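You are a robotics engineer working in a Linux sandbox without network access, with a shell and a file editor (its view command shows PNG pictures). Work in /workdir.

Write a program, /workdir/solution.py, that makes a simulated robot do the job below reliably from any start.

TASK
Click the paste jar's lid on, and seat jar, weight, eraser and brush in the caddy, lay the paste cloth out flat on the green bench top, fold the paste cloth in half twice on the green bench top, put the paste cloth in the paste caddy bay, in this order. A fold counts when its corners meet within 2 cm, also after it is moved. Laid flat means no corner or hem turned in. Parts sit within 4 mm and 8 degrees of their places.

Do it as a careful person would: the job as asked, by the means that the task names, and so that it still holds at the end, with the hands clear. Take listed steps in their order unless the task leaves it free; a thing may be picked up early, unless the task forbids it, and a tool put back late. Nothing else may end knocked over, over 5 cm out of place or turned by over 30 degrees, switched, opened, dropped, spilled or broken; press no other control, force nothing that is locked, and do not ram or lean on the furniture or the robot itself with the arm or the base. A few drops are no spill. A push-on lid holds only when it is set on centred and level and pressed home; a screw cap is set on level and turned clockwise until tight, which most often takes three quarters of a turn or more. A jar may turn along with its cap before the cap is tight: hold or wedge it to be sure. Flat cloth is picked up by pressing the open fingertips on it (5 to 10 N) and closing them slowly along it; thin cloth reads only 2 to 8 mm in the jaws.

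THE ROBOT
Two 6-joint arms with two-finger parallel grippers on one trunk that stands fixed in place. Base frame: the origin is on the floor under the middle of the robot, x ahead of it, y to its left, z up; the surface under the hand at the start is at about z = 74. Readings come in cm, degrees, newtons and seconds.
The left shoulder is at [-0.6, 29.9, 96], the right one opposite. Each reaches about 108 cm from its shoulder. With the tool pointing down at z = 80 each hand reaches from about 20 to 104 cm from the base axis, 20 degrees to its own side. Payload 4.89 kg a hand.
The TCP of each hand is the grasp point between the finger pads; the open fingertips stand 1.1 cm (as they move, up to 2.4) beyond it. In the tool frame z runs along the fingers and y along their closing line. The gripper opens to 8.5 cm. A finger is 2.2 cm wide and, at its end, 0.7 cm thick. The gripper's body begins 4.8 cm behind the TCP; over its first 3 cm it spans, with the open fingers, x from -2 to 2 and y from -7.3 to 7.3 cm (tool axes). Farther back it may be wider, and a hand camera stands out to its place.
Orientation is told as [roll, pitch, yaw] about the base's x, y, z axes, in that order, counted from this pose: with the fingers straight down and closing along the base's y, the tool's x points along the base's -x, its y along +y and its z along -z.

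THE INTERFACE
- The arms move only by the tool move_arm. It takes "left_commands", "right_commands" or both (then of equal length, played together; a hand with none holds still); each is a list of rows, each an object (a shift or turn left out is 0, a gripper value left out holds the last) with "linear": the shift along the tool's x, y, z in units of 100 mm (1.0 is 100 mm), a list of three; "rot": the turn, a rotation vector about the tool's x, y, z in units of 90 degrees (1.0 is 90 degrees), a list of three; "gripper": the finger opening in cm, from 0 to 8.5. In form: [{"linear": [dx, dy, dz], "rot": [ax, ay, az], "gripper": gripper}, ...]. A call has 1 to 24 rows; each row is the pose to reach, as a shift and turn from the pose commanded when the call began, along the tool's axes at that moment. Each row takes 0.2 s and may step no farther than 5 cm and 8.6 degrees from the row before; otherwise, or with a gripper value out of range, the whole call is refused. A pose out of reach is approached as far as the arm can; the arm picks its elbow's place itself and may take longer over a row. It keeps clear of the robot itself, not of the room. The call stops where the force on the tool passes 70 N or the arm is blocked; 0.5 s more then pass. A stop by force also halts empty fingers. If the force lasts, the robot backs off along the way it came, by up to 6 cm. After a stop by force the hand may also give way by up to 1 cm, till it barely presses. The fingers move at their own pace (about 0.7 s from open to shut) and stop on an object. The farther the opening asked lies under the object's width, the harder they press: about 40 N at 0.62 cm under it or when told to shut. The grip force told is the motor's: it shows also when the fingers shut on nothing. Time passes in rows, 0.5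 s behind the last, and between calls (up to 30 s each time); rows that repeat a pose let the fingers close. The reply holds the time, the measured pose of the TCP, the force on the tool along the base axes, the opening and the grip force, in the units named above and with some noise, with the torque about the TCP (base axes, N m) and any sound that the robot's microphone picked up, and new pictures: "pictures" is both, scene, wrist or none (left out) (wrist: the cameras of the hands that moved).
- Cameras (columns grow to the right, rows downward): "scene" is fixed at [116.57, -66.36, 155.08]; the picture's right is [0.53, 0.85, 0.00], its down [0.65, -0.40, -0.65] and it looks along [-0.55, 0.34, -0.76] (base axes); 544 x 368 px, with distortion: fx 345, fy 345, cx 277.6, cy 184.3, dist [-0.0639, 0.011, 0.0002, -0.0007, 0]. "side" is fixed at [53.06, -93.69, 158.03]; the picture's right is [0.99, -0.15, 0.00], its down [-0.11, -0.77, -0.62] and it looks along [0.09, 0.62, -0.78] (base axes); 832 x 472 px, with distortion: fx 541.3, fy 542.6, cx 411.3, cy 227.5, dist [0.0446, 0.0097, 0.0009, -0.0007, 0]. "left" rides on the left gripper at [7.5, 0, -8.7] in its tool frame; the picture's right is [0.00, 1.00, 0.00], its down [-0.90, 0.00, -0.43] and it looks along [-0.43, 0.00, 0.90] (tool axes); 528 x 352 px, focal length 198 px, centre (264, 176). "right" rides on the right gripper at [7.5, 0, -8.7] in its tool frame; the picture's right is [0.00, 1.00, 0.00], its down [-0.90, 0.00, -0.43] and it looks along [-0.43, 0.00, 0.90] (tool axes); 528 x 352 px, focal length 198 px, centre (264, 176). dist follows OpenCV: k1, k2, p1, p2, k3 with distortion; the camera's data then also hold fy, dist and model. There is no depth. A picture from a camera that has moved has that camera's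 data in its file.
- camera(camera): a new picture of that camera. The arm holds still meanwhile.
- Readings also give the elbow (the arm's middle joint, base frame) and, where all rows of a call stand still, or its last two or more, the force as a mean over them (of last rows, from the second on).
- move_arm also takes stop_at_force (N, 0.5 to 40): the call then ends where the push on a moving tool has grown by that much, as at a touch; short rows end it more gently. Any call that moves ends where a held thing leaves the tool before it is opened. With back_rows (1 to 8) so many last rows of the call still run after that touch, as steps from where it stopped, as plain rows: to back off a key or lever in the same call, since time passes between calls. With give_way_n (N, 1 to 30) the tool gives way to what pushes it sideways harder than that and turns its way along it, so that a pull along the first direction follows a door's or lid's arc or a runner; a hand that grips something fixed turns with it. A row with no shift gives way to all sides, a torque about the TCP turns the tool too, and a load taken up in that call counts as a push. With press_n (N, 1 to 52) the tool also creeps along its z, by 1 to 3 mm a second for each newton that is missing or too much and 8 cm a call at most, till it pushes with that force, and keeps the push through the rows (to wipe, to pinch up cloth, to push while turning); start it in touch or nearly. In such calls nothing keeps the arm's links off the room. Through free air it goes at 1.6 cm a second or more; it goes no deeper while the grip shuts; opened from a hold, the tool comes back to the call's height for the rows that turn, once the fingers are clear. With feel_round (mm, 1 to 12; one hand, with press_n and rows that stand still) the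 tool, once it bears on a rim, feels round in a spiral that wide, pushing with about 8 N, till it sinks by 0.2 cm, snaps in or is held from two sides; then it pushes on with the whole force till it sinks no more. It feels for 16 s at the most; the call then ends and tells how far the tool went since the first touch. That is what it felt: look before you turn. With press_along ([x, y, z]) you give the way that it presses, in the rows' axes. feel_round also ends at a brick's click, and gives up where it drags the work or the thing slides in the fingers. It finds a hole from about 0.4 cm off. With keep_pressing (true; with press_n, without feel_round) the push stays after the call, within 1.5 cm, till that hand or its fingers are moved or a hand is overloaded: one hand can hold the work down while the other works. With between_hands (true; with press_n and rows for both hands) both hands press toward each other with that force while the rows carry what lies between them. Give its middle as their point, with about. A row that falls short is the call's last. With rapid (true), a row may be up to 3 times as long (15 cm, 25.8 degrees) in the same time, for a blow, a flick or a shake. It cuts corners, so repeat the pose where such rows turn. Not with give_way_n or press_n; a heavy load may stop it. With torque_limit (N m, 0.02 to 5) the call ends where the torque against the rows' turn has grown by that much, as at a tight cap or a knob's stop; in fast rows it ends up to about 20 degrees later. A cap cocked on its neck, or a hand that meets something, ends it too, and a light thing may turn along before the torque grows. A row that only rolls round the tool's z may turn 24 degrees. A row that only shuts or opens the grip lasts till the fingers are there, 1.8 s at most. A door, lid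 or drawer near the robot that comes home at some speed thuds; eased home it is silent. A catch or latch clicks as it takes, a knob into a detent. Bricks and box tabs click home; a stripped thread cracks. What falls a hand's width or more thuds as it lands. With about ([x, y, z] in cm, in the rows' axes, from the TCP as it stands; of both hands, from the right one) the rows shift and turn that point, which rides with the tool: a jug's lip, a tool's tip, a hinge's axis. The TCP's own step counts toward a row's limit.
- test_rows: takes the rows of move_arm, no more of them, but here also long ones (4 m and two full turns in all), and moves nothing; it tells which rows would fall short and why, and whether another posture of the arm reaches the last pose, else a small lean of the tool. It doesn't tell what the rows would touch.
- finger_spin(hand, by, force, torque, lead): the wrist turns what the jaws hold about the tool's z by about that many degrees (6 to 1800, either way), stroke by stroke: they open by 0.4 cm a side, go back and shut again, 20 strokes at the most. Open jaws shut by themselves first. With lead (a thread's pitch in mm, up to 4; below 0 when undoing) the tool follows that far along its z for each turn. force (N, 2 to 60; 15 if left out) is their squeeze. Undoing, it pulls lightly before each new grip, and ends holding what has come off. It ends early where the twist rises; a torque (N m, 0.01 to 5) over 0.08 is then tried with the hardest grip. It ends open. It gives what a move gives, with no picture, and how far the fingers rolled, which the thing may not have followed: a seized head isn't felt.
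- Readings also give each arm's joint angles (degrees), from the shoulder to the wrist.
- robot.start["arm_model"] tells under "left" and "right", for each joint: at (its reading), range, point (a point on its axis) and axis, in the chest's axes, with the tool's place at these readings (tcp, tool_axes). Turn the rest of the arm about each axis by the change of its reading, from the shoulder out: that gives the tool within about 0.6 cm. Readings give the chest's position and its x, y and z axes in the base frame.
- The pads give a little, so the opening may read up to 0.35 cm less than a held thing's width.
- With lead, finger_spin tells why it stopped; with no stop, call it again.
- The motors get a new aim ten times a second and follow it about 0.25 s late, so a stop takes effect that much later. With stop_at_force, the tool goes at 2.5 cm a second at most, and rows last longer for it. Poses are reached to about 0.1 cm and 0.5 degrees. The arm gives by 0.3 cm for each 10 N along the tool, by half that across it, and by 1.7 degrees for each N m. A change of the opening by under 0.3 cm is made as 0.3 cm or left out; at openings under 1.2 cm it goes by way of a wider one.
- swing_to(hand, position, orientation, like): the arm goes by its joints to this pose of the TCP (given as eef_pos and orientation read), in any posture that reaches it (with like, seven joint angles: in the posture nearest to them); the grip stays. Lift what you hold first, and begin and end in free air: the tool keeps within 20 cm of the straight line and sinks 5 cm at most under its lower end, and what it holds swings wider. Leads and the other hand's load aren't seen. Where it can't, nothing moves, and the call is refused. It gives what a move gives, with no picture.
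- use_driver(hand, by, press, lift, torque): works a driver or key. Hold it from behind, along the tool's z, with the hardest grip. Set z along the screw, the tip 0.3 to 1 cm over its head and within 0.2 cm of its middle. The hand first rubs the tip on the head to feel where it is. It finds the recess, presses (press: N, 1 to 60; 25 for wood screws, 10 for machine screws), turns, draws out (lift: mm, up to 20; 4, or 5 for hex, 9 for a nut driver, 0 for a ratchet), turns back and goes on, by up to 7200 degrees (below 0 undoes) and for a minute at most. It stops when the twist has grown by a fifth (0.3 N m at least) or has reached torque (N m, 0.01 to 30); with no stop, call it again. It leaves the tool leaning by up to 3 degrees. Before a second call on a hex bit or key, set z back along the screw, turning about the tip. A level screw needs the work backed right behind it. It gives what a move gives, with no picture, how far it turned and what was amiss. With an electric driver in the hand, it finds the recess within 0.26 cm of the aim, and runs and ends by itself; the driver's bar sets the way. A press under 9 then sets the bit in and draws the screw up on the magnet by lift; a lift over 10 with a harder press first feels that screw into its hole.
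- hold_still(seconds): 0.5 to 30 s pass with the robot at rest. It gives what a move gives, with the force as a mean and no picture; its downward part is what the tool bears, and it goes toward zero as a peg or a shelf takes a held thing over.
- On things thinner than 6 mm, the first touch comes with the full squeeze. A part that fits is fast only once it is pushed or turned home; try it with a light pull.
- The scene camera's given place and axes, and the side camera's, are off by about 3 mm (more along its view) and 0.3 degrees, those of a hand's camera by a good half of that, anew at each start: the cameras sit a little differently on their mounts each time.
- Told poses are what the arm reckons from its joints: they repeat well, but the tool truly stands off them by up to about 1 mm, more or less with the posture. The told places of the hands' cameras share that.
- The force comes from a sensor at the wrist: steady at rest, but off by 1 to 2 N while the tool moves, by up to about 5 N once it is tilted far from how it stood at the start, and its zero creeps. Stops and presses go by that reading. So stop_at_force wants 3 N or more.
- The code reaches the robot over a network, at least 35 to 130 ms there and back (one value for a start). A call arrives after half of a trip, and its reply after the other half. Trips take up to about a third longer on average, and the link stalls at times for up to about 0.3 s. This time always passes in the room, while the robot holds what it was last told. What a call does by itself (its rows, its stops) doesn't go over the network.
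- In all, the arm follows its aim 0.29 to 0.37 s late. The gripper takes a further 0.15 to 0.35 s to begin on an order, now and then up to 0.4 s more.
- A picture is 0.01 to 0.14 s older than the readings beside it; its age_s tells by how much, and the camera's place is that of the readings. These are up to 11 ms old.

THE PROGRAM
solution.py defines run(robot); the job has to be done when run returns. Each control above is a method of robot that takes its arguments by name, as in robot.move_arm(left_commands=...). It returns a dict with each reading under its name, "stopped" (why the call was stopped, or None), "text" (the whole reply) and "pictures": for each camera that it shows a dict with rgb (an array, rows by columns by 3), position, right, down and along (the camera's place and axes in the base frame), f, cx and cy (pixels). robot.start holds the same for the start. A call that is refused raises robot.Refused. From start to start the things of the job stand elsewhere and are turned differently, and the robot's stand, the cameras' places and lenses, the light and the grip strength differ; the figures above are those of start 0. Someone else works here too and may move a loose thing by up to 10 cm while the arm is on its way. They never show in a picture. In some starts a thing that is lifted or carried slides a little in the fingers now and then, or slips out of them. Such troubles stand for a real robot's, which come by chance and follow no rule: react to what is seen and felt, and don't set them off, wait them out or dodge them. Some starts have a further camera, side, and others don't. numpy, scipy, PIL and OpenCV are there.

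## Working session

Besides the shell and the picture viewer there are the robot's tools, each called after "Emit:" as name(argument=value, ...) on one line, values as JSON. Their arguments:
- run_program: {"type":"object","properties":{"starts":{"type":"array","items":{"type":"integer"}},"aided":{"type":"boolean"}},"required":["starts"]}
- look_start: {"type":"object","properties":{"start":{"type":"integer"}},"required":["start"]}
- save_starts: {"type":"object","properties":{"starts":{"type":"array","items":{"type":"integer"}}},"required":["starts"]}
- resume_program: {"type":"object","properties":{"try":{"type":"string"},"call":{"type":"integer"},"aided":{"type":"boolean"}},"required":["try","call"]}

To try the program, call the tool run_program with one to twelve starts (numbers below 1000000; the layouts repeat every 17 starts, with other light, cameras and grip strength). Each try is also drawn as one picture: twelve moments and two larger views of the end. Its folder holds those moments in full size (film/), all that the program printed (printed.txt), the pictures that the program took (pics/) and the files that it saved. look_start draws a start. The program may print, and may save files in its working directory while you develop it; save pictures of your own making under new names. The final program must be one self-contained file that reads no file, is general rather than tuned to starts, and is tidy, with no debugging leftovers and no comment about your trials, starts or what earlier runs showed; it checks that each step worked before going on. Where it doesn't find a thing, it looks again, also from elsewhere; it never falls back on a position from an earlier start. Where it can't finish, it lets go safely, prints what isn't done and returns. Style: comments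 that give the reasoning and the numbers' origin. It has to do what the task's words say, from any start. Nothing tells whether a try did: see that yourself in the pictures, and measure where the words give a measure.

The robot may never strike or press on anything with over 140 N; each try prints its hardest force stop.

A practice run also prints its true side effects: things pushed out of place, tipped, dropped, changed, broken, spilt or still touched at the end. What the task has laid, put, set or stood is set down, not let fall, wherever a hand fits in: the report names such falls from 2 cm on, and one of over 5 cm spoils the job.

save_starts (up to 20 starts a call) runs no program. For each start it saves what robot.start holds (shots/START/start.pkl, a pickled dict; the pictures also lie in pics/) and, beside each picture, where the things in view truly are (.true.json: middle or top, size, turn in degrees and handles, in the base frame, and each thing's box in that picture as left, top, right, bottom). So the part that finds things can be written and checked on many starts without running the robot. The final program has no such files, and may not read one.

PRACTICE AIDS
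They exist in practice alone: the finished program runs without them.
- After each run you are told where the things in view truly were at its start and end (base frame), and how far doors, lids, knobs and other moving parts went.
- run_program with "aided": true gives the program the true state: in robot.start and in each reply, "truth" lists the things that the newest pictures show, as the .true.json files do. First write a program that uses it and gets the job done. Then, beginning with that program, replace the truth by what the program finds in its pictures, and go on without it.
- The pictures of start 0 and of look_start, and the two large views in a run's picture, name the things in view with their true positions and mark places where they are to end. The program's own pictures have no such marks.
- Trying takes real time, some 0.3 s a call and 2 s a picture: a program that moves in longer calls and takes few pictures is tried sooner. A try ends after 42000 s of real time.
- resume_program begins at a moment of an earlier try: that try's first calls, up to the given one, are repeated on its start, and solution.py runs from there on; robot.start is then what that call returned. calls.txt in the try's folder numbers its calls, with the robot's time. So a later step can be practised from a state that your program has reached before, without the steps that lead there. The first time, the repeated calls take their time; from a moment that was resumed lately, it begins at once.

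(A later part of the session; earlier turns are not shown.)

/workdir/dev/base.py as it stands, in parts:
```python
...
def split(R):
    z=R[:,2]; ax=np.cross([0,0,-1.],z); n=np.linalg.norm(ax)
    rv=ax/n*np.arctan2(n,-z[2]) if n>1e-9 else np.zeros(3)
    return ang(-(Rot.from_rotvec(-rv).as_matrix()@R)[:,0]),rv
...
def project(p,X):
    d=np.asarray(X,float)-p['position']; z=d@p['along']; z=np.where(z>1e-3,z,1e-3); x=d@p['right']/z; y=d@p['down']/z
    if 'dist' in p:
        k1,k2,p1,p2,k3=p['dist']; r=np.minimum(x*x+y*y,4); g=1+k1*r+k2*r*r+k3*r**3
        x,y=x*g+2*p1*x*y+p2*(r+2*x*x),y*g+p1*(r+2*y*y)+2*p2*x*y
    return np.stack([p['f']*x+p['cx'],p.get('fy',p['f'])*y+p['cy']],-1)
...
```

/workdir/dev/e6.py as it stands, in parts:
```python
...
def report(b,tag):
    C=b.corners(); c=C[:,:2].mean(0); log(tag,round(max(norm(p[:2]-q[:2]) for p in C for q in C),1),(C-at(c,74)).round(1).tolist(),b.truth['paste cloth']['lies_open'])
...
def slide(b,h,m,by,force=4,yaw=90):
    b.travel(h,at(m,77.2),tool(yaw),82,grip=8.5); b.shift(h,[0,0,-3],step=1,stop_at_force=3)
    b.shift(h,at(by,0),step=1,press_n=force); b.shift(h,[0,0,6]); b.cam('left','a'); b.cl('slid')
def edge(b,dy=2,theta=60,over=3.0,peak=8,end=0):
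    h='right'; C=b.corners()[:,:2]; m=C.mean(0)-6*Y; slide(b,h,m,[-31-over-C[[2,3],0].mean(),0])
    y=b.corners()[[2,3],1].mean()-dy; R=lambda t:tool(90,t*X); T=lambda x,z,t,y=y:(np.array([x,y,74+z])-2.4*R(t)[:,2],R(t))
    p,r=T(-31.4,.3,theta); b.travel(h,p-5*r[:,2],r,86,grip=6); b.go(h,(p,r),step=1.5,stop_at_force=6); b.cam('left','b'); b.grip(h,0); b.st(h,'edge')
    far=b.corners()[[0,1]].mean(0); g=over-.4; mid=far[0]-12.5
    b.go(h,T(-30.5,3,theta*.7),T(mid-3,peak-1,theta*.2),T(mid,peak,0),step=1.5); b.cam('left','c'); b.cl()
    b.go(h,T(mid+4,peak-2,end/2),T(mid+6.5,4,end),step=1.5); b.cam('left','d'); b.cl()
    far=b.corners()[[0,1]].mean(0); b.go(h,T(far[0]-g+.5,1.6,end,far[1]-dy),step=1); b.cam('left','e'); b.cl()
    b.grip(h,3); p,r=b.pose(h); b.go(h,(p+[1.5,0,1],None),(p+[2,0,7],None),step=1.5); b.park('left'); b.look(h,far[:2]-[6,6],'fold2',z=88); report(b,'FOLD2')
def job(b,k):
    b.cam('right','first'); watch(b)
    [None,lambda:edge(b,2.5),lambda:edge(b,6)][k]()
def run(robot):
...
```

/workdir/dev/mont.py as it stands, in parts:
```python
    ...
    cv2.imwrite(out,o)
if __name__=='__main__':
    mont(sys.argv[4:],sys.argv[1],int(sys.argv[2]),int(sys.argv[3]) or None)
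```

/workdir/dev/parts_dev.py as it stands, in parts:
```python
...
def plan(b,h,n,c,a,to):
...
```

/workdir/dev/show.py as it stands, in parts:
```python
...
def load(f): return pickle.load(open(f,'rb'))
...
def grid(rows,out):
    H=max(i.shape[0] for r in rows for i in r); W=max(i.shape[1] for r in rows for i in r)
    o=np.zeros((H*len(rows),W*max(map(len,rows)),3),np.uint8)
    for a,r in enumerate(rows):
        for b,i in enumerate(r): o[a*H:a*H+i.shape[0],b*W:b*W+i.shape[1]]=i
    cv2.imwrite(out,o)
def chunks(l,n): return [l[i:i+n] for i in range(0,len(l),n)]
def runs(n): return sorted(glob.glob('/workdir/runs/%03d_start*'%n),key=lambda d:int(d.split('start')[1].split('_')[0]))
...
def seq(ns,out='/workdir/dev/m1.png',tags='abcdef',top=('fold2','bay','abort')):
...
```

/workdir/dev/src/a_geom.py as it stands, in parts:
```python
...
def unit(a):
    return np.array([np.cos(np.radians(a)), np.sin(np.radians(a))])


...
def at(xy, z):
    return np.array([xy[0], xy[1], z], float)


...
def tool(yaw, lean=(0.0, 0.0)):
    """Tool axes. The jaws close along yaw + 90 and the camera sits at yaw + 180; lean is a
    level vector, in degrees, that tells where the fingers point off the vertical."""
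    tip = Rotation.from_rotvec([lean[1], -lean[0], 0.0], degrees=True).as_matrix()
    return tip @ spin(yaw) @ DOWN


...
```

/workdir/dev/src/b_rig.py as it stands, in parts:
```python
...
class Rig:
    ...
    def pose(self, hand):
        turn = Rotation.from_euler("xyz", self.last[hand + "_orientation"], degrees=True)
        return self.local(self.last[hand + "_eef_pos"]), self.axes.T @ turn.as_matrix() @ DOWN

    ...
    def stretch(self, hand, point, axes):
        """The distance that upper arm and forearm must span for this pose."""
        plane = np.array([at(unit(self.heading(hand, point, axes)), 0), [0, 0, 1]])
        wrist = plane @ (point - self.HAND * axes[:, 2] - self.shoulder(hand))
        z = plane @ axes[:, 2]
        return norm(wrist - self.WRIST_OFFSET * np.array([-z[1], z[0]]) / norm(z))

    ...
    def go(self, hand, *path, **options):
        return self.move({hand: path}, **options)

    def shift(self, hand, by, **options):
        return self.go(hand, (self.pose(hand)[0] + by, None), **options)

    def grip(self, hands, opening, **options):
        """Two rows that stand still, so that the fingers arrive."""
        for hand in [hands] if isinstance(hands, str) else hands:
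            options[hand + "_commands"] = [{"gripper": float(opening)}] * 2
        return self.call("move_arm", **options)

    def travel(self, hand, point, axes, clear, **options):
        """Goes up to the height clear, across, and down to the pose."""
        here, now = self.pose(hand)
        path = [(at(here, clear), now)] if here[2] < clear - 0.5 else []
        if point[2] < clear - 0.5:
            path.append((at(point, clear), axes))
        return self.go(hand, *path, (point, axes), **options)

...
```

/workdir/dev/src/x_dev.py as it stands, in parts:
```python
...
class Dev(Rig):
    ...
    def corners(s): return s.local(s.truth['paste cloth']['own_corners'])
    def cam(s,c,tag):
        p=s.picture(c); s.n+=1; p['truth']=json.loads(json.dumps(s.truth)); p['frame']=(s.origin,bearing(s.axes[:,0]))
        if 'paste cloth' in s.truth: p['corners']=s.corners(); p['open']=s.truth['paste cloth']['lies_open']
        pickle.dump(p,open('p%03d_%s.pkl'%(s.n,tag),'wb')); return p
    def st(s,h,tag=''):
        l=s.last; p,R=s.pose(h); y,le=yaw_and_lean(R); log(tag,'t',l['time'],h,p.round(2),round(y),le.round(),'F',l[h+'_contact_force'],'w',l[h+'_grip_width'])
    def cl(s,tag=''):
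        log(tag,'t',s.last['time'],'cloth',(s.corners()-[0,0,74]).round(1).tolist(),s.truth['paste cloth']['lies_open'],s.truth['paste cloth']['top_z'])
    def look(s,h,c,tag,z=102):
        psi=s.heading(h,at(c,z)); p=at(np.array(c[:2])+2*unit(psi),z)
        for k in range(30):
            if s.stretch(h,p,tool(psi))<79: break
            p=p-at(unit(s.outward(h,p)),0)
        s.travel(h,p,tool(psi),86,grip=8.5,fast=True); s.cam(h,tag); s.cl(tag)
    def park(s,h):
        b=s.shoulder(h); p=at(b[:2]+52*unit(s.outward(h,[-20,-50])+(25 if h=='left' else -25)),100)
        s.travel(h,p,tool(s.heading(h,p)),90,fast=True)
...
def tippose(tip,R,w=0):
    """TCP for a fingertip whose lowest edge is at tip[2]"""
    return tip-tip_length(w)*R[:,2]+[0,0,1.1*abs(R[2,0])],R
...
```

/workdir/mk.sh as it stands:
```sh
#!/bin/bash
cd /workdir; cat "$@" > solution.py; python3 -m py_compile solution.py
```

Emit:
resume_program(try="011_start11", call=148, aided=true)

```text
start 11: the program ran to its end; ended at 306 s after 22 calls; force stops 0; side effects: none; picture: runs/014_start11/film.png
truly, at the start (base frame, cm): paste jar middle [78.1, 46.5, 76.4], turned 8.0 degrees; brass weight middle [77.4, 13.6, 76.1], turned -84.0 degrees; eraser middle [78.0, 54.3, 75.4], turned 62.0 degrees; paste brush middle [72.6, 29.0, 74.6], turned 178.0 degrees; jar lid middle [79.2, 28.6, 74.6], turned -168.0 degrees; paste cloth middle [97.9, 9.7, 75.9], its own corners [[92.8, 16.7, 74.5], [91.2, 1.0, 74.5], [97.6, 1.7, 77.3], [104.6, 14.0, 74.1]], 37% lying open; green bench top top [103.0, -4.0, 74.0], turned -90.0 degrees; paste caddy bay top [95.0, 45.1, 74.8], turned -90.0 degrees; second right window handle middle [68.6, 72.8, 117.7], turned to 0.0 degrees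 (shut 0.0, open 90.0)
truly, at the end (base frame, cm): paste jar middle [102.2, 30.3, 77.2], turned -18.0 degrees; brass weight middle [88.1, 31.2, 76.9], turned -83.0 degrees; eraser middle [95.0, 30.8, 76.2], turned 87.0 degrees; paste brush middle [94.8, 25.5, 76.8], turned 88.0 degrees; jar lid middle [102.2, 30.3, 79.5], turned 173.0 degrees; paste cloth middle [81.0, -6.8, 74.9], its own corners [[86.4, -2.2, 74.8], [86.0, -1.8, 74.1], [82.2, -9.8, 74.9], [86.0, -1.7, 75.2]], 25% lying open; green bench top top [103.0, -4.0, 74.0], turned -90.0 degrees; paste caddy bay top [96.0, 44.6, 74.8], turned -93.0 degrees; letter k block middle [94.7, -7.2, 76.0], turned -90.0 degrees; letter m block middle [94.7, -12.0, 76.0], turned -90.0 degrees; type spacer middle [94.7, -16.8, 75.8], turned -90.0 degrees; letter o block middle [99.5, -7.2, 76.0], turned -90.0 degrees; letter r block middle [99.5, -12.0, 76.0], turned -90.0 degrees; type board middle [99.5, -12.0, 74.6], turned -90.0 degrees; letter e block middle [99.5, -16.8, 76.0], turned -90.0 degrees; drip tray middle [93.7, 11.2, 74.9], turned -90.0 degrees
truly, parts that move: second right window handle turns from 0 (shut) to 90 (open) degrees: 0 at the start, 0 to 0 on the way, 0 at the end
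168.36352682113647
```

```bash
cd /workdir && cat runs/01[34]_start11/log.txt | cut -c1-200; cd dev && python -c "
from show import *
seq([13,14])"
```

```text
slid t 283.2 cloth [[-9.0, -47.8, 0.7], [-8.9, -46.8, 0.1], [-34.0, -48.2, -0.7], [-33.8, -48.2, 0.5]] 0.49 75.7
edge t 291.0 right [-33.78 -50.66  75.72] 90 [60.  0.] F [-10.6, -1.9, 4.3] w 0.25
 t 294.1 cloth [[-9.4, -47.7, 0.7], [-9.4, -46.8, 0.1], [-23.7, -49.4, 10.6], [-21.5, -48.2, 10.0]] 0.31 84.7
 t 296.1 cloth [[-9.4, -47.7, 0.7], [-9.4, -46.8, 0.1], [-17.8, -47.9, 6.7], [-15.3, -48.2, 6.3]] 0.27 80.8
 t 297.8 cloth [[-7.7, -47.5, 0.9], [-8.1, -46.9, 0.1], [-13.8, -46.0, 4.3], [-11.5, -47.2, 3.9]] 0.26 78.4
fold2 t 305.5 cloth [[-7.7, -47.5, 0.8], [-8.1, -46.9, 0.1], [-9.2, -46.2, 3.6], [-8.3, -47.2, 0.8]] 0.26 77.6
FOLD2 2.0 [[0.6, -0.5, 0.8], [0.2, 0.1, 0.1], [-0.9, 0.8, 3.6], [0.0, -0.2, 0.8]] 0.26
slid t 283.4 cloth [[-9.0, -47.8, 0.7], [-8.9, -46.8, 0.1], [-33.9, -48.2, -0.7], [-33.8, -48.2, 0.5]] 0.49 75.7
edge t 291.2 right [-33.88 -54.23  75.41] 90 [59.  0.] F [-13.8, -1.2, -1.2] w 0.4
 t 294.3 cloth [[-9.2, -47.9, 0.7], [-9.3, -46.9, 0.1], [-24.1, -55.6, 5.3], [-24.4, -49.8, 10.2]] 0.32 84.6
 t 296.2 cloth [[-9.1, -47.8, 0.7], [-9.2, -46.9, 0.1], [-17.9, -54.7, 1.6], [-16.0, -48.4, 6.9]] 0.27 80.9
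 t 298.0 cloth [[-8.6, -47.3, 0.9], [-9.0, -46.9, 0.1], [-14.7, -54.5, 0.9], [-10.9, -47.4, 4.3]] 0.25 78.8
fold2 t 305.6 cloth [[-8.6, -47.3, 0.8], [-9.0, -46.9, 0.1], [-12.8, -54.9, 0.9], [-9.0, -46.8, 1.2]] 0.25 78.0
FOLD2 8.9 [[1.3, 1.7, 0.8], [0.8, 2.1, 0.1], [-2.9, -5.9, 0.9], [0.8, 2.2, 1.2]] 0.25
```

View /workdir/dev/m1.png

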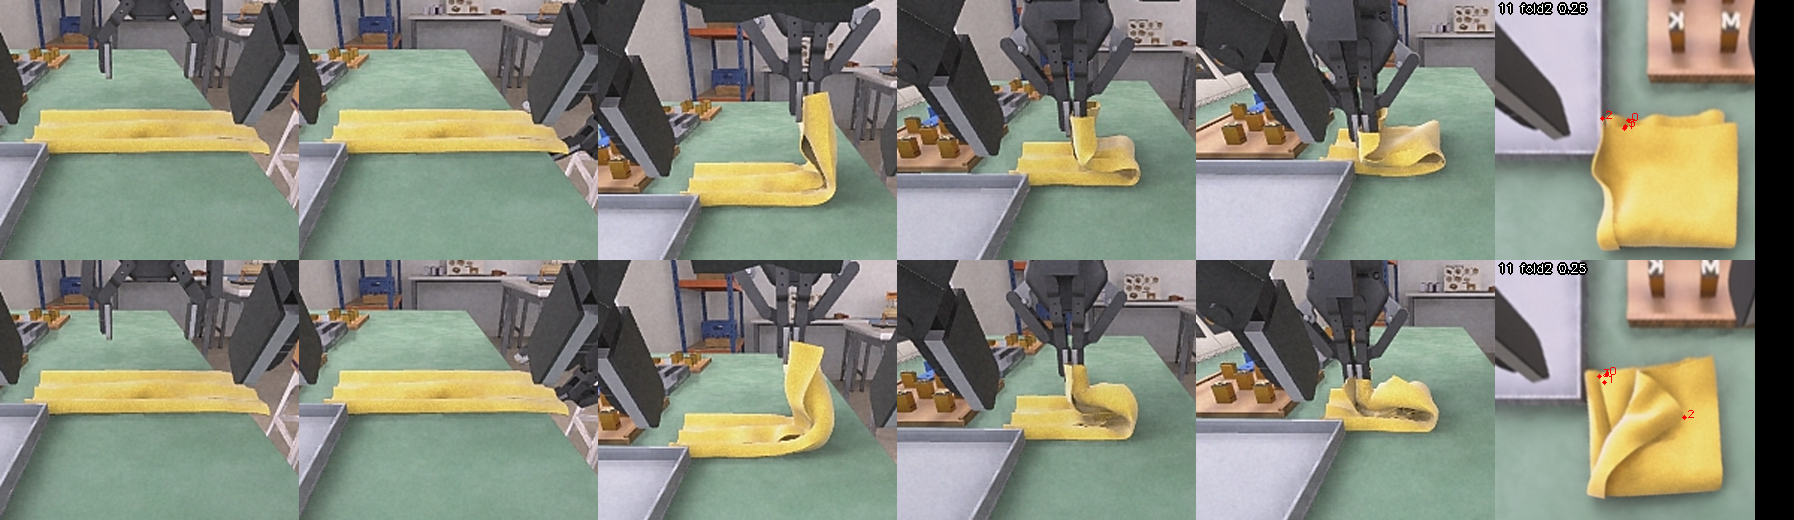

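```bash
cd /workdir
python - <<'E'
s=open('dev/e6.py').read()
s=s.replace("T(-31.4,.3,theta)","T(-31.7,.3,theta)").replace("g=over-.4","g=over-.7").replace("T(-30.5,3,","T(-30.8,3,")
s=s.replace("b.go(h,(p+[1.5,0,1],None),(p+[2,0,7],None),step=1.5)","b.go(h,(p+[3.5,0,0],None),(p+[4,0,7],None),step=1.5)")
s=s.replace("b.cam('left','a'); b.cl('slid')","b.cl('slid')").replace("b.cam('left','b'); b.grip(h,0); b.st(h,'edge')","b.grip(h,0); b.st(h,'edge')").replace("b.cam('left','d'); b.cl()","b.cam('right','x'); b.cl()")
s=s.replace("def job(b,k):","""def bay(b,over=3.6,off=1.5,tilt=40):
    h='right'; c=b.corners()[:,:2].mean(0); d=unit(45); m=c-(8.3-off)*d; yaw=-45
    b.travel(h,at(m,78.5),tool(yaw),83,grip=8.5); b.shift(h,[0,0,-4],step=1,stop_at_force=3); z=b.pose(h)[0][2]
    e=np.array([-31-over+8.3-off,m[1]]); b.go(h,(at([-21.5,m[1]],z),tool(yaw+20)),(at([-21.5,m[1]],z),tool(yaw+135)),step=1,turn=4,press_n=4)
    b.cam(h,'x'); report(b,'turned'); c=b.corners()[:,:2].mean(0); b.shift(h,[-31-over-c[0],0,0],step=1,press_n=4); b.shift(h,[0,0,6]); b.look(h,[-24,m[1]],'fold2',z=88); report(b,'over'); b.park(h)
    h='left'; y=b.corners()[:,1].mean(); R=lambda t:tool(-90,t*X); T=lambda x,z,t:(np.array([x,y,74+z])-2.4*R(t)[:,2],R(t))
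    p,r=T(-31.7,.4,60); b.travel(h,p-5*r[:,2],r,88,grip=6); b.go(h,(p,r),step=1.5,stop_at_force=6); b.grip(h,0); b.st(h,'edge')
    b.go(h,T(-31,4,50),T(-27,12,30),T(-22,21,10),step=2); b.cam('scene','x'); report(b,'hang')
    d=unit(-45); L=17.2-over+.7; ctr=np.array([1,-.5])
    def P(s,z,t):
        while b.stretch(h,*tippose(at(ctr+s*d,74.8+z),tool(-135,t*d)))>b.SPAN: t+=2
        return tippose(at(ctr+s*d,74.8+z),tool(-135,t*d))
    b.go(h,P(8,L+6,10),step=3.5); b.go(h,P(8,L-.3,15),P(3,L-2.5,25),P(-3.5,5,tilt),P(-5.5,1.8,tilt),step=1.5); b.cam(h,'x'); report(b,'down')
    b.grip(h,3); p,r=b.pose(h); b.go(h,(p-2.5*at(d,0)+[0,0,.5],None),(p-3*at(d,0)+[0,0,7],None),step=1.5); b.look(h,[0,0],'bay',z=90); report(b,'BAY')
def job(b,k):""").replace("[None,lambda:edge(b,2.5),lambda:edge(b,6)][k]()","edge(b,1.2); bay(b)")
open('dev/e6.py','w').write(s)
E
./mk.sh dev/src/a_geom.py dev/src/b_rig.py dev/src/x_dev.py dev/cl.py dev/e6.py
```

```text
(no output)
```

Emit:
resume_program(try="011_start11", call=148, aided=true)

```text
start 11: the program ran to its end; ended at 356 s after 42 calls; force stops 0; side effects: none; picture: runs/015_start11/film.png
truly, at the start (base frame, cm): paste jar middle [78.1, 46.5, 76.4], turned 8.0 degrees; brass weight middle [77.4, 13.6, 76.1], turned -84.0 degrees; eraser middle [78.0, 54.3, 75.4], turned 62.0 degrees; paste brush middle [72.6, 29.0, 74.6], turned 178.0 degrees; jar lid middle [79.2, 28.6, 74.6], turned -168.0 degrees; paste cloth middle [97.9, 9.7, 75.9], its own corners [[92.8, 16.7, 74.5], [91.2, 1.0, 74.5], [97.6, 1.7, 77.3], [104.6, 14.0, 74.1]], 37% lying open; green bench top top [103.0, -4.0, 74.0], turned -90.0 degrees; paste caddy bay top [95.0, 45.1, 74.8], turned -90.0 degrees; second right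 window handle middle [68.6, 72.8, 117.7], turned to 0.0 degrees (shut 0.0, open 90.0)
truly, at the end (base frame, cm): paste jar middle [102.2, 30.3, 77.2], turned -18.0 degrees; brass weight middle [88.1, 31.2, 76.9], turned -83.0 degrees; eraser middle [95.0, 30.8, 76.2], turned 87.0 degrees; paste brush middle [94.8, 25.5, 76.8], turned 88.0 degrees; jar lid middle [102.2, 30.3, 79.5], turned 173.0 degrees; paste cloth middle [94.5, 45.5, 75.6], its own corners [[90.1, 50.9, 76.2], [90.8, 46.8, 75.5], [87.9, 50.1, 78.3], [90.5, 50.8, 76.2]], 26% lying open; green bench top top [103.0, -4.0, 74.0], turned -90.0 degrees; paste caddy bay top [96.0, 44.6, 74.8], turned -93.0 degrees; paste caddy middle [95.8, 39.5, 75.7], turned -93.0 degrees; drip tray middle [93.7, 11.2, 74.9], turned -90.0 degrees; letter e block middle [94.7, -47.2, 76.0], turned -90.0 degrees
truly, parts that move: second right window handle turns from 0 (shut) to 90 (open) degrees: 0 at the start, 0 to 0 on the way, 0 at the end
703.868554353714
```

```bash
cd /workdir && cat runs/015_start11/log.txt | cut -c1-200; cd dev && python -c "
from show import *
seq([15])"
```

```text
slid t 283.4 cloth [[-8.9, -47.9, 0.7], [-8.8, -46.8, 0.1], [-33.9, -48.2, -0.7], [-33.7, -48.3, 0.6]] 0.48 75.7
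edge t 291.2 right [-33.8  -49.4   75.69] 90 [60.  0.] F [-3.3, -1.6, 6.2] w 0.25
 t 294.3 cloth [[-9.2, -47.9, 0.7], [-9.1, -46.9, 0.1], [-23.9, -49.1, 8.9], [-21.5, -48.3, 9.8]] 0.33 83.9
 t 296.3 cloth [[-9.1, -47.9, 0.7], [-9.1, -46.9, 0.1], [-16.9, -45.7, 6.1], [-15.1, -48.3, 6.1]] 0.28 80.2
 t 298.0 cloth [[-8.2, -47.8, 0.6], [-8.4, -46.8, 0.1], [-11.7, -45.0, 4.4], [-10.9, -47.3, 3.7]] 0.25 78.4
fold2 t 305.9 cloth [[-8.2, -47.7, 0.6], [-8.4, -46.8, 0.1], [-8.6, -45.7, 3.5], [-7.8, -47.4, 0.8]] 0.25 77.5
FOLD2 2.0 [[0.0, -0.8, 0.6], [-0.2, 0.1, 0.1], [-0.3, 1.2, 3.5], [0.5, -0.5, 0.8]] 0.25
turned 2.2 [[0.7, 0.5, 0.2], [-0.5, 0.3, 0.1], [-0.5, -1.4, 2.6], [0.3, 0.6, 0.4]] 0.26
fold2 t 324.5 cloth [[-33.9, -51.2, 0.1], [-34.0, -52.3, -2.8], [-35.7, -53.1, 1.9], [-34.3, -51.0, 0.2]] 0.27 77.2
over 2.6 [[0.6, 0.7, 0.1], [0.5, -0.4, -2.8], [-1.2, -1.2, 1.9], [0.2, 0.9, 0.2]] 0.27
edge t 337.8 left [-33.9  -51.96  75.83] -90 [60. -0.] F [-0.9, -0.5, 5.9] w 0.47
hang 3.1 [[-0.3, 1.2, 23.2], [0.0, -1.7, 20.5], [0.4, -1.1, 25.5], [-0.2, 1.4, 23.3]] 0.1
down 3.5 [[0.7, 1.1, 4.3], [-0.4, -2.0, 2.3], [-1.3, -0.3, 6.8], [0.9, 1.2, 4.4]] 0.24
bay t 355.9 cloth [[-4.9, 5.8, 2.2], [-4.2, 1.7, 1.5], [-7.1, 5.0, 4.3], [-4.5, 5.7, 2.2]] 0.26 78.3
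BAY 4.4 [[0.3, 1.2, 2.2], [1.0, -2.9, 1.5], [-1.9, 0.5, 4.3], [0.7, 1.1, 2.2]] 0.26
```

View /workdir/dev/m1.png

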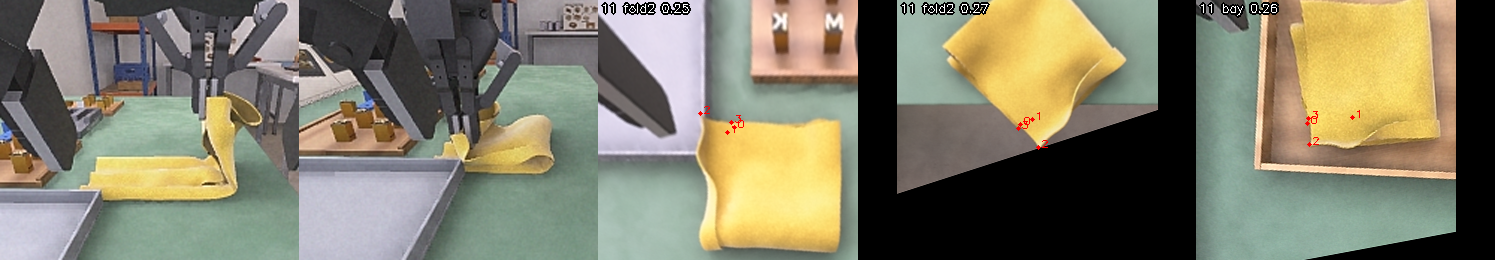

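```bash
cd /workdir && python - <<'E'
s=open('dev/e6.py').read()
s=s.replace("def job(b,k):","""def probe(b,dy=1.2,theta=60,over=3.0):
    h='right'; C=b.corners()[:,:2]; m=C.mean(0)-6*Y; slide(b,h,m,[-31-over-C[[2,3],0].mean(),0])
    b.go('left',(np.array([-31.,-36,79]),tool(-90,[0,-50])),grip=8.5)
    y=b.corners()[[2,3],1].mean()-dy; R=lambda t:tool(90,t*X); T=lambda x,z,t,y=y:(np.array([x,y,74+z])-2.4*R(t)[:,2],R(t))
    p,r=T(-31.7,.3,theta); b.travel(h,p-5*r[:,2],r,86,grip=6); b.go(h,(p,r),step=1.5,stop_at_force=6); b.cam('left','a'); b.cl()
    for w in (3,1.3,0): b.grip(h,w); b.cam('left','a'); b.cl(); b.st(h)
    b.go(h,T(-30.8,3,42),step=1.5); b.cam('left','a'); b.cl()
    b.go(h,T(-27,6,20),step=1.5); b.cam('left','a'); b.cl()
def job(b,k):""").replace("edge(b,1.2); bay(b)","probe(b)")
open('dev/e6.py','w').write(s)
E
./mk.sh dev/src/a_geom.py dev/src/b_rig.py dev/src/x_dev.py dev/cl.py dev/e6.py
```

```text
(no output)
```

Emit:
resume_program(try="011_start11", call=148, aided=true)

```text
start 11: the program ran to its end; ended at 308 s after 20 calls; force stops 0; side effects: paste cloth is still touched; picture: runs/016_start11/film.png
truly, at the start (base frame, cm): paste jar middle [78.1, 46.5, 76.4], turned 8.0 degrees; brass weight middle [77.4, 13.6, 76.1], turned -84.0 degrees; eraser middle [78.0, 54.3, 75.4], turned 62.0 degrees; paste brush middle [72.6, 29.0, 74.6], turned 178.0 degrees; jar lid middle [79.2, 28.6, 74.6], turned -168.0 degrees; paste cloth middle [97.9, 9.7, 75.9], its own corners [[92.8, 16.7, 74.5], [91.2, 1.0, 74.5], [97.6, 1.7, 77.3], [104.6, 14.0, 74.1]], 37% lying open; green bench top top [103.0, -4.0, 74.0], turned -90.0 degrees; paste caddy bay top [95.0, 45.1, 74.8], turned -90.0 degrees; second right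 window handle middle [68.6, 72.8, 117.7], turned to 0.0 degrees (shut 0.0, open 90.0)
truly, at the end (base frame, cm): paste jar middle [102.2, 30.3, 77.2], turned -18.0 degrees; brass weight middle [88.1, 31.2, 76.9], turned -83.0 degrees; eraser middle [95.0, 30.8, 76.2], turned 87.0 degrees; paste brush middle [94.8, 25.5, 76.8], turned 88.0 degrees; jar lid middle [102.2, 30.3, 79.5], turned 173.0 degrees; paste cloth middle [74.6, -6.6, 75.6], its own corners [[85.8, -2.7, 74.7], [85.9, -1.7, 74.1], [65.7, -4.8, 80.8], [67.3, -3.2, 82.1]], 40% lying open; green bench top top [103.0, -4.0, 74.0], turned -90.0 degrees; paste caddy bay top [96.0, 44.6, 74.8], turned -93.0 degrees; letter k block middle [94.7, -7.2, 76.0], turned -90.0 degrees; letter m block middle [94.7, -12.0, 76.0], turned -90.0 degrees; drip tray middle [93.7, 11.2, 74.9], turned -90.0 degrees; type spacer middle [94.7, -16.8, 75.8], turned -90.0 degrees; letter o block middle [99.5, -7.2, 76.0], turned -90.0 degrees; letter r block middle [99.5, -12.0, 76.0], turned -90.0 degrees; type board middle [99.5, -12.0, 74.6], turned -90.0 degrees; letter e block middle [99.5, -16.8, 76.0], turned -90.0 degrees
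truly, parts that move: second right window handle turns from 0 (shut) to 90 (open) degrees: 0 at the start, 0 to 0 on the way, 0 at the end
203.05191802978516
```

```bash
cd /workdir && cat runs/016_start11/log.txt | cut -c1-200; cd dev && cat >> show.py <<'E'
def zoom(n,idx=(2,3),half=50,size=260,out='/workdir/dev/m1.png',tags=('a',)):
    rows=[]
    for d in runs(n):
        r=[]
        for f in sorted(glob.glob(d+'/p*.pkl')):
            if f.split('_')[-1][:-4] not in tags: continue
            p=load(f); c=project(p,p['corners'][list(idx)].mean(0)).astype(int); c=np.clip(c,[half,half],[528-half,352-half]); im=p['rgb'][:,:,::-1].copy()
            im=cv2.resize(im[c[1]-half:c[1]+half,c[0]-half:c[0]+half],(size,size),interpolation=cv2.INTER_CUBIC)
            for i in range(4): cv2.circle(im,tuple(((project(p,p['corners'][i])-c+half)*size/2/half).astype(int).tolist()),2,[(0,0,255),(255,0,0),(0,0,255),(255,0,0)][i],-1)
            r.append(im[::-1,::-1])
        rows.append(r)
    grid(rows,out)
E
python -c "
from show import *
zoom(16)"
```

```text
slid t 283.2 cloth [[-9.0, -47.8, 0.7], [-8.9, -46.8, 0.1], [-34.0, -48.2, -0.7], [-33.8, -48.2, 0.5]] 0.49 75.7
 t 290.5 cloth [[-9.0, -47.8, 0.7], [-8.9, -46.8, 0.1], [-34.0, -48.2, -0.7], [-33.8, -48.2, 0.5]] 0.49 75.7
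 t 292.2 cloth [[-9.0, -47.8, 0.7], [-8.9, -46.8, 0.1], [-33.6, -48.2, -0.3], [-33.7, -48.2, 0.5]] 0.49 75.7
 t 292.2 right [-33.71 -49.4   75.39] 90 [60.  0.] F [-0.6, -0.5, -0.5] w 3.0
 t 298.2 cloth [[-9.0, -47.8, 0.7], [-8.9, -46.8, 0.1], [-33.1, -48.2, 0.4], [-33.7, -48.2, 1.3]] 0.49 75.7
 t 298.2 right [-33.71 -49.4   75.39] 90 [60.  0.] F [-0.8, -0.8, -0.6] w 1.31
 t 304.1 cloth [[-9.1, -47.9, 0.7], [-9.0, -46.8, 0.1], [-33.9, -48.0, -0.7], [-33.8, -48.2, 1.4]] 0.49 75.7
 t 304.1 right [-33.87 -49.4   75.4 ] 90 [60.  0.] F [-3.6, -1.4, -0.1] w 0.44
 t 306.1 cloth [[-9.2, -47.9, 0.7], [-9.1, -46.8, 0.1], [-33.6, -48.7, 2.7], [-32.3, -48.1, 4.7]] 0.46 78.9
 t 307.6 cloth [[-9.2, -47.8, 0.7], [-9.1, -46.8, 0.1], [-29.3, -49.9, 6.8], [-27.7, -48.3, 8.1]] 0.4 82.3
```

View /workdir/dev/m1.png

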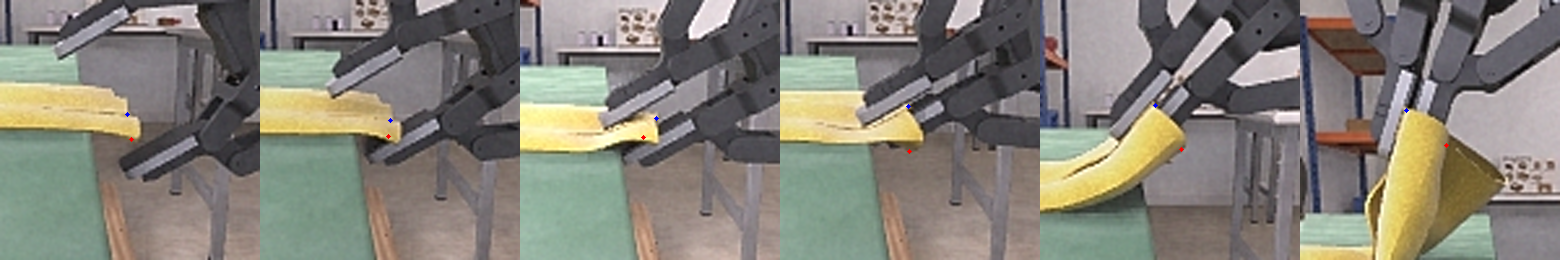

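```bash
cd /workdir
cd dev && python - <<'E'
from show import *
def col(p,x,y,z=74,r=1.):
    P=np.array([[x+a,y+b,z] for a in np.linspace(-r,r,5) for b in np.linspace(-r,r,5)]); uv=project(p,P).astype(int)
    if (uv<0).any() or (uv>=[528,352]).any(): return None
    return np.median(p['rgb'][uv[:,1],uv[:,0]],0).astype(int).tolist()
ims=[]
for d in runs(11):
    p=load(glob.glob(d+'/p*_laid.pkl')[0]); c=p['corners'].mean(0); sk=c[1]>-50
    print(d[-7:],'cloth',col(p,c[0],c[1]),col(p,c[0]-6,c[1]),'bench',col(p,-28,c[1]+14),col(p,-9,c[1]-14),'floor',col(p,-35,c[1]+10),'tray',col(p,4 if sk else -4,-35 if sk else -42),'wood',col(p,-2.5,-57,75.2,.4))
    if int(d.split('start')[1]) in(3,5,10,8,1,12): ims.append(p['rgb'][:,:,::-1])
grid(chunks(ims,3),'m1.png')
E
```

```text
_start0 cloth [232, 202, 95] [231, 201, 95] bench [141, 169, 150] [155, 180, 160] floor [85, 76, 64] tray [198, 197, 211] wood [168, 124, 92]
_start1 cloth [255, 251, 135] [255, 247, 134] bench [157, 209, 209] [161, 213, 213] floor [113, 115, 116] tray [233, 255, 255] wood [218, 189, 173]
_start2 cloth [241, 231, 127] [240, 229, 123] bench [147, 184, 172] [160, 196, 183] floor [96, 96, 92] tray [214, 221, 241] wood [198, 165, 145]
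_start3 cloth [202, 206, 198] [203, 207, 171] bench [172, 202, 187] [155, 185, 166] floor [67, 67, 59] tray [202, 207, 216] wood [180, 142, 110]
_start4 cloth [235, 227, 180] [235, 228, 180] bench [194, 217, 205] [189, 211, 196] floor [84, 76, 67] tray [233, 224, 232] wood [227, 165, 126]
_start5 cloth [210, 178, 85] [205, 174, 81] bench [128, 153, 135] [144, 167, 146] floor [68, 65, 55] tray [163, 165, 183] wood [160, 114, 85]
_start8 cloth [237, 216, 108] [237, 218, 109] bench [144, 182, 172] [149, 186, 175] floor [79, 77, 69] tray [204, 215, 236] wood [173, 136, 106]
_start9 cloth [244, 222, 115] [242, 234, 151] bench [181, 209, 187] [160, 188, 174] floor [76, 69, 59] tray [205, 203, 223] wood [178, 134, 106]
start10 cloth [226, 216, 194] [226, 216, 192] bench [207, 216, 193] [198, 214, 186] floor [89, 80, 63] tray [87, 77, 69] wood [190, 144, 113]
start11 cloth [255, 233, 121] [255, 232, 121] bench [163, 189, 173] [179, 203, 186] floor [121, 110, 104] tray [131, 119, 119] wood [226, 174, 148]
start12 cloth [234, 196, 89] [235, 198, 90] bench [149, 174, 150] [153, 176, 151] floor [112, 99, 82] tray [187, 182, 191] wood [169, 120, 85]
start13 cloth [244, 230, 153] [244, 230, 148] bench [180, 207, 189] [187, 212, 191] floor [89, 80, 69] tray [243, 230, 222] wood [215, 162, 131]
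```

View /workdir/dev/m1.png

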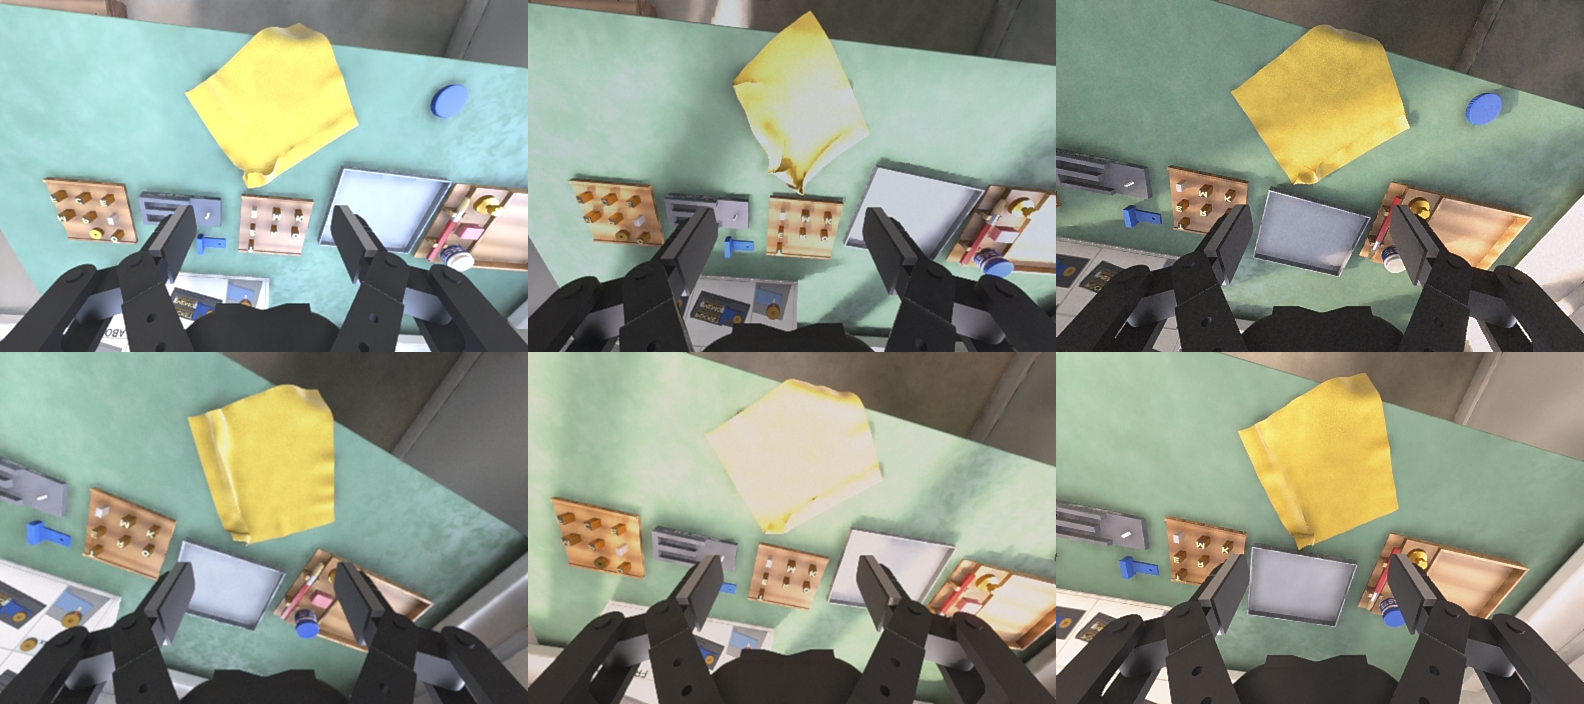

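```bash
cd /workdir && cat > dev/src/c_view.py <<'E'
# ---------------------------------------------------------------- pictures

BENCH = 74.0    # height of the bench top, from the interface


def project(shot, points):
    """Pixel columns and rows of points, with OpenCV's lens model where the camera has one."""
    d = np.asarray(points, float) - shot["position"]
    depth = np.maximum(d @ shot["along"], 1e-3)
    x, y = d @ shot["right"] / depth, d @ shot["down"] / depth
    if shot.get("dist") is not None:
        k1, k2, p1, p2, k3 = shot["dist"]
        r = np.minimum(x * x + y * y, 4)
        gain = 1 + r * (k1 + r * (k2 + r * k3))
        x, y = (x * gain + 2 * p1 * x * y + p2 * (r + 2 * x * x),
                y * gain + 2 * p2 * x * y + p1 * (r + 2 * y * y))
    return np.stack([shot["f"] * x + shot["cx"], shot.get("fy", shot["f"]) * y + shot["cy"]], -1)


def sample(image, pixels):
    rows = np.moveaxis(pixels[..., ::-1] - 0.5, -1, 0)
    return np.stack([ndimage.map_coordinates(image[..., c], rows, float, 1, "nearest")
                     for c in range(image.shape[2])], -1)


class Plan:
    """A picture redrawn as a map of the level plane z, within a box of the working frame."""

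    def __init__(self, shot, low, high, z=BENCH, scale=5):
        self.low, self.scale = np.array(low, float), scale
        self.x, self.y = np.meshgrid(*[np.arange(a, b, 1 / scale) for a, b in zip(low, high)], indexing="ij")
        pixels = project(shot, np.stack([self.x, self.y, np.full_like(self.x, z)], -1))
        self.seen = np.all((pixels > 1) & (pixels < np.array(shot["rgb"].shape[1::-1]) - 1), -1)
        self.rgb = sample(shot["rgb"], pixels) + 1

    def outline(self, mask):
        rings = cv2.findContours(mask.astype(np.uint8), cv2.RETR_EXTERNAL, cv2.CHAIN_APPROX_NONE)[0]
        return max(rings, key=cv2.contourArea)[:, 0, ::-1] / self.scale + self.low


def tints(rgb):
    """Redness, blueness and brightness as logarithms, so that dim and bright light look alike."""
    log = np.log(rgb)
    return log[..., 0] - log[..., 1], log[..., 2] - log[..., 1], log[..., 1]


def bench_tints(plan):
    """The tints less the bench's own, which takes out the camera's colour cast. The bench is
    the greenest thing in view and fills most of it."""
    red, blue, light = tints(ndimage.gaussian_filter(plan.rgb, (1, 1, 0)))
    lit = plan.seen & (light > np.percentile(light[plan.seen], 90) - 0.7)
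    bench = lit & (red < np.percentile(red[lit], 40))
    return [t - np.median(t[bench]) for t in (red, blue, light)]


def largest(mask):
    labels, count = ndimage.label(mask)
    return ndimage.binary_fill_holes(labels == 1 + np.argmax(np.bincount(labels.ravel(), minlength=2)[1:]))


def cloth_mask(plan, allowed=True):
    """The cloth is yellow, or burnt out to white in sunlight. Sure patches of cloth and of
    other things are grown until they meet at the sharpest edge between them."""
    red, blue, light = bench_tints(plan)
    yellow = (red > 0.1) & (blue < -0.2 - 1.6 * np.maximum(red - 0.27, 0))
    smooth = ndimage.gaussian_filter(plan.rgb, (1, 1, 0))
    burnt = np.all(smooth[..., :2] > 0.955 * np.percentile(smooth[plan.seen], 99.5, 0)[:2], -1) & (red > 0.07)
    like = (yellow & (light > -0.7) | burnt & (blue < 0.12)) & plan.seen & allowed
    core = largest(ndimage.binary_erosion(like, iterations=3))
    if core.sum() < 4 * plan.scale ** 2:
        return core & False
    seeds = core + 2 * ~ndimage.binary_dilation(like, iterations=3) * ~core
    seeds[~ndimage.binary_dilation(core, iterations=3 * plan.scale)] = 2
    colours = np.clip(128 + np.stack([500 * red, 150 * blue, 100 * light], -1) - [60, 0, 0], 0, 255)
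    grown = cv2.watershed(colours.astype(np.uint8), seeds.astype(np.int32))
    return largest(ndimage.binary_opening(grown != 2) & ndimage.binary_dilation(grown == 1))


def quadrilateral(outline):
    """The four points of an outline that span the largest area, anticlockwise."""
    hull = cv2.convexHull(outline.astype(np.float32))[:, 0].astype(float)
    side = hull[None] - hull[:, None]
    area = side[:, :, None, 0] * side[:, None, :, 1] - side[:, :, None, 1] * side[:, None, :, 0]
    i, j = np.unravel_index(np.argmax(area.max(2) - area.min(2)), area.shape[:2])
    return hull[[i, area[i, j].argmin(), j, area[i, j].argmax()]]


E
cat > dev/t_cloth.py <<'E'
from show import *
exec(open('/workdir/dev/src/a_geom.py').read()+open('/workdir/dev/src/c_view.py').read())
def draw(p,pl,masks,lab,pts=(),k=1):
    im=np.clip(pl.rgb[...,::-1],0,255).astype(np.uint8).copy()
    for m in masks: im[m^ndimage.binary_erosion(m)]=(200,0,0)
    for q in pts: cv2.circle(im,tuple(((np.array(q[:2])-pl.low)*pl.scale)[::-1].round().astype(int).tolist()),2,(0,0,255),-1)
    im=im[::-1,::-1].copy(); cv2.putText(im,lab,(3,12),0,.4,(0,0,0),1); return cv2.resize(im,None,fx=k,fy=k,interpolation=cv2.INTER_AREA)
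if __name__=='__main__':
    ims=[]
    for d in runs(11):
        for f in sorted(glob.glob(d+'/p*.pkl')):
            if f.split('_')[-1][:-4] not in('laid','shoved','relaid','fold1','f1half'): continue
            p=load(f); c=p['corners'].mean(0); pl=Plan(p,(-37,c[1]-22),(3,c[1]+22),74.2); m=cloth_mask(pl)
            ims.append(draw(p,pl,[m],d.split('start')[1],quadrilateral(pl.outline(m)) if m.any() else [],.9))
    grid(chunks(ims,8),'m1.png')
E
cd dev && python t_cloth.py
```

```text
(no output)
```

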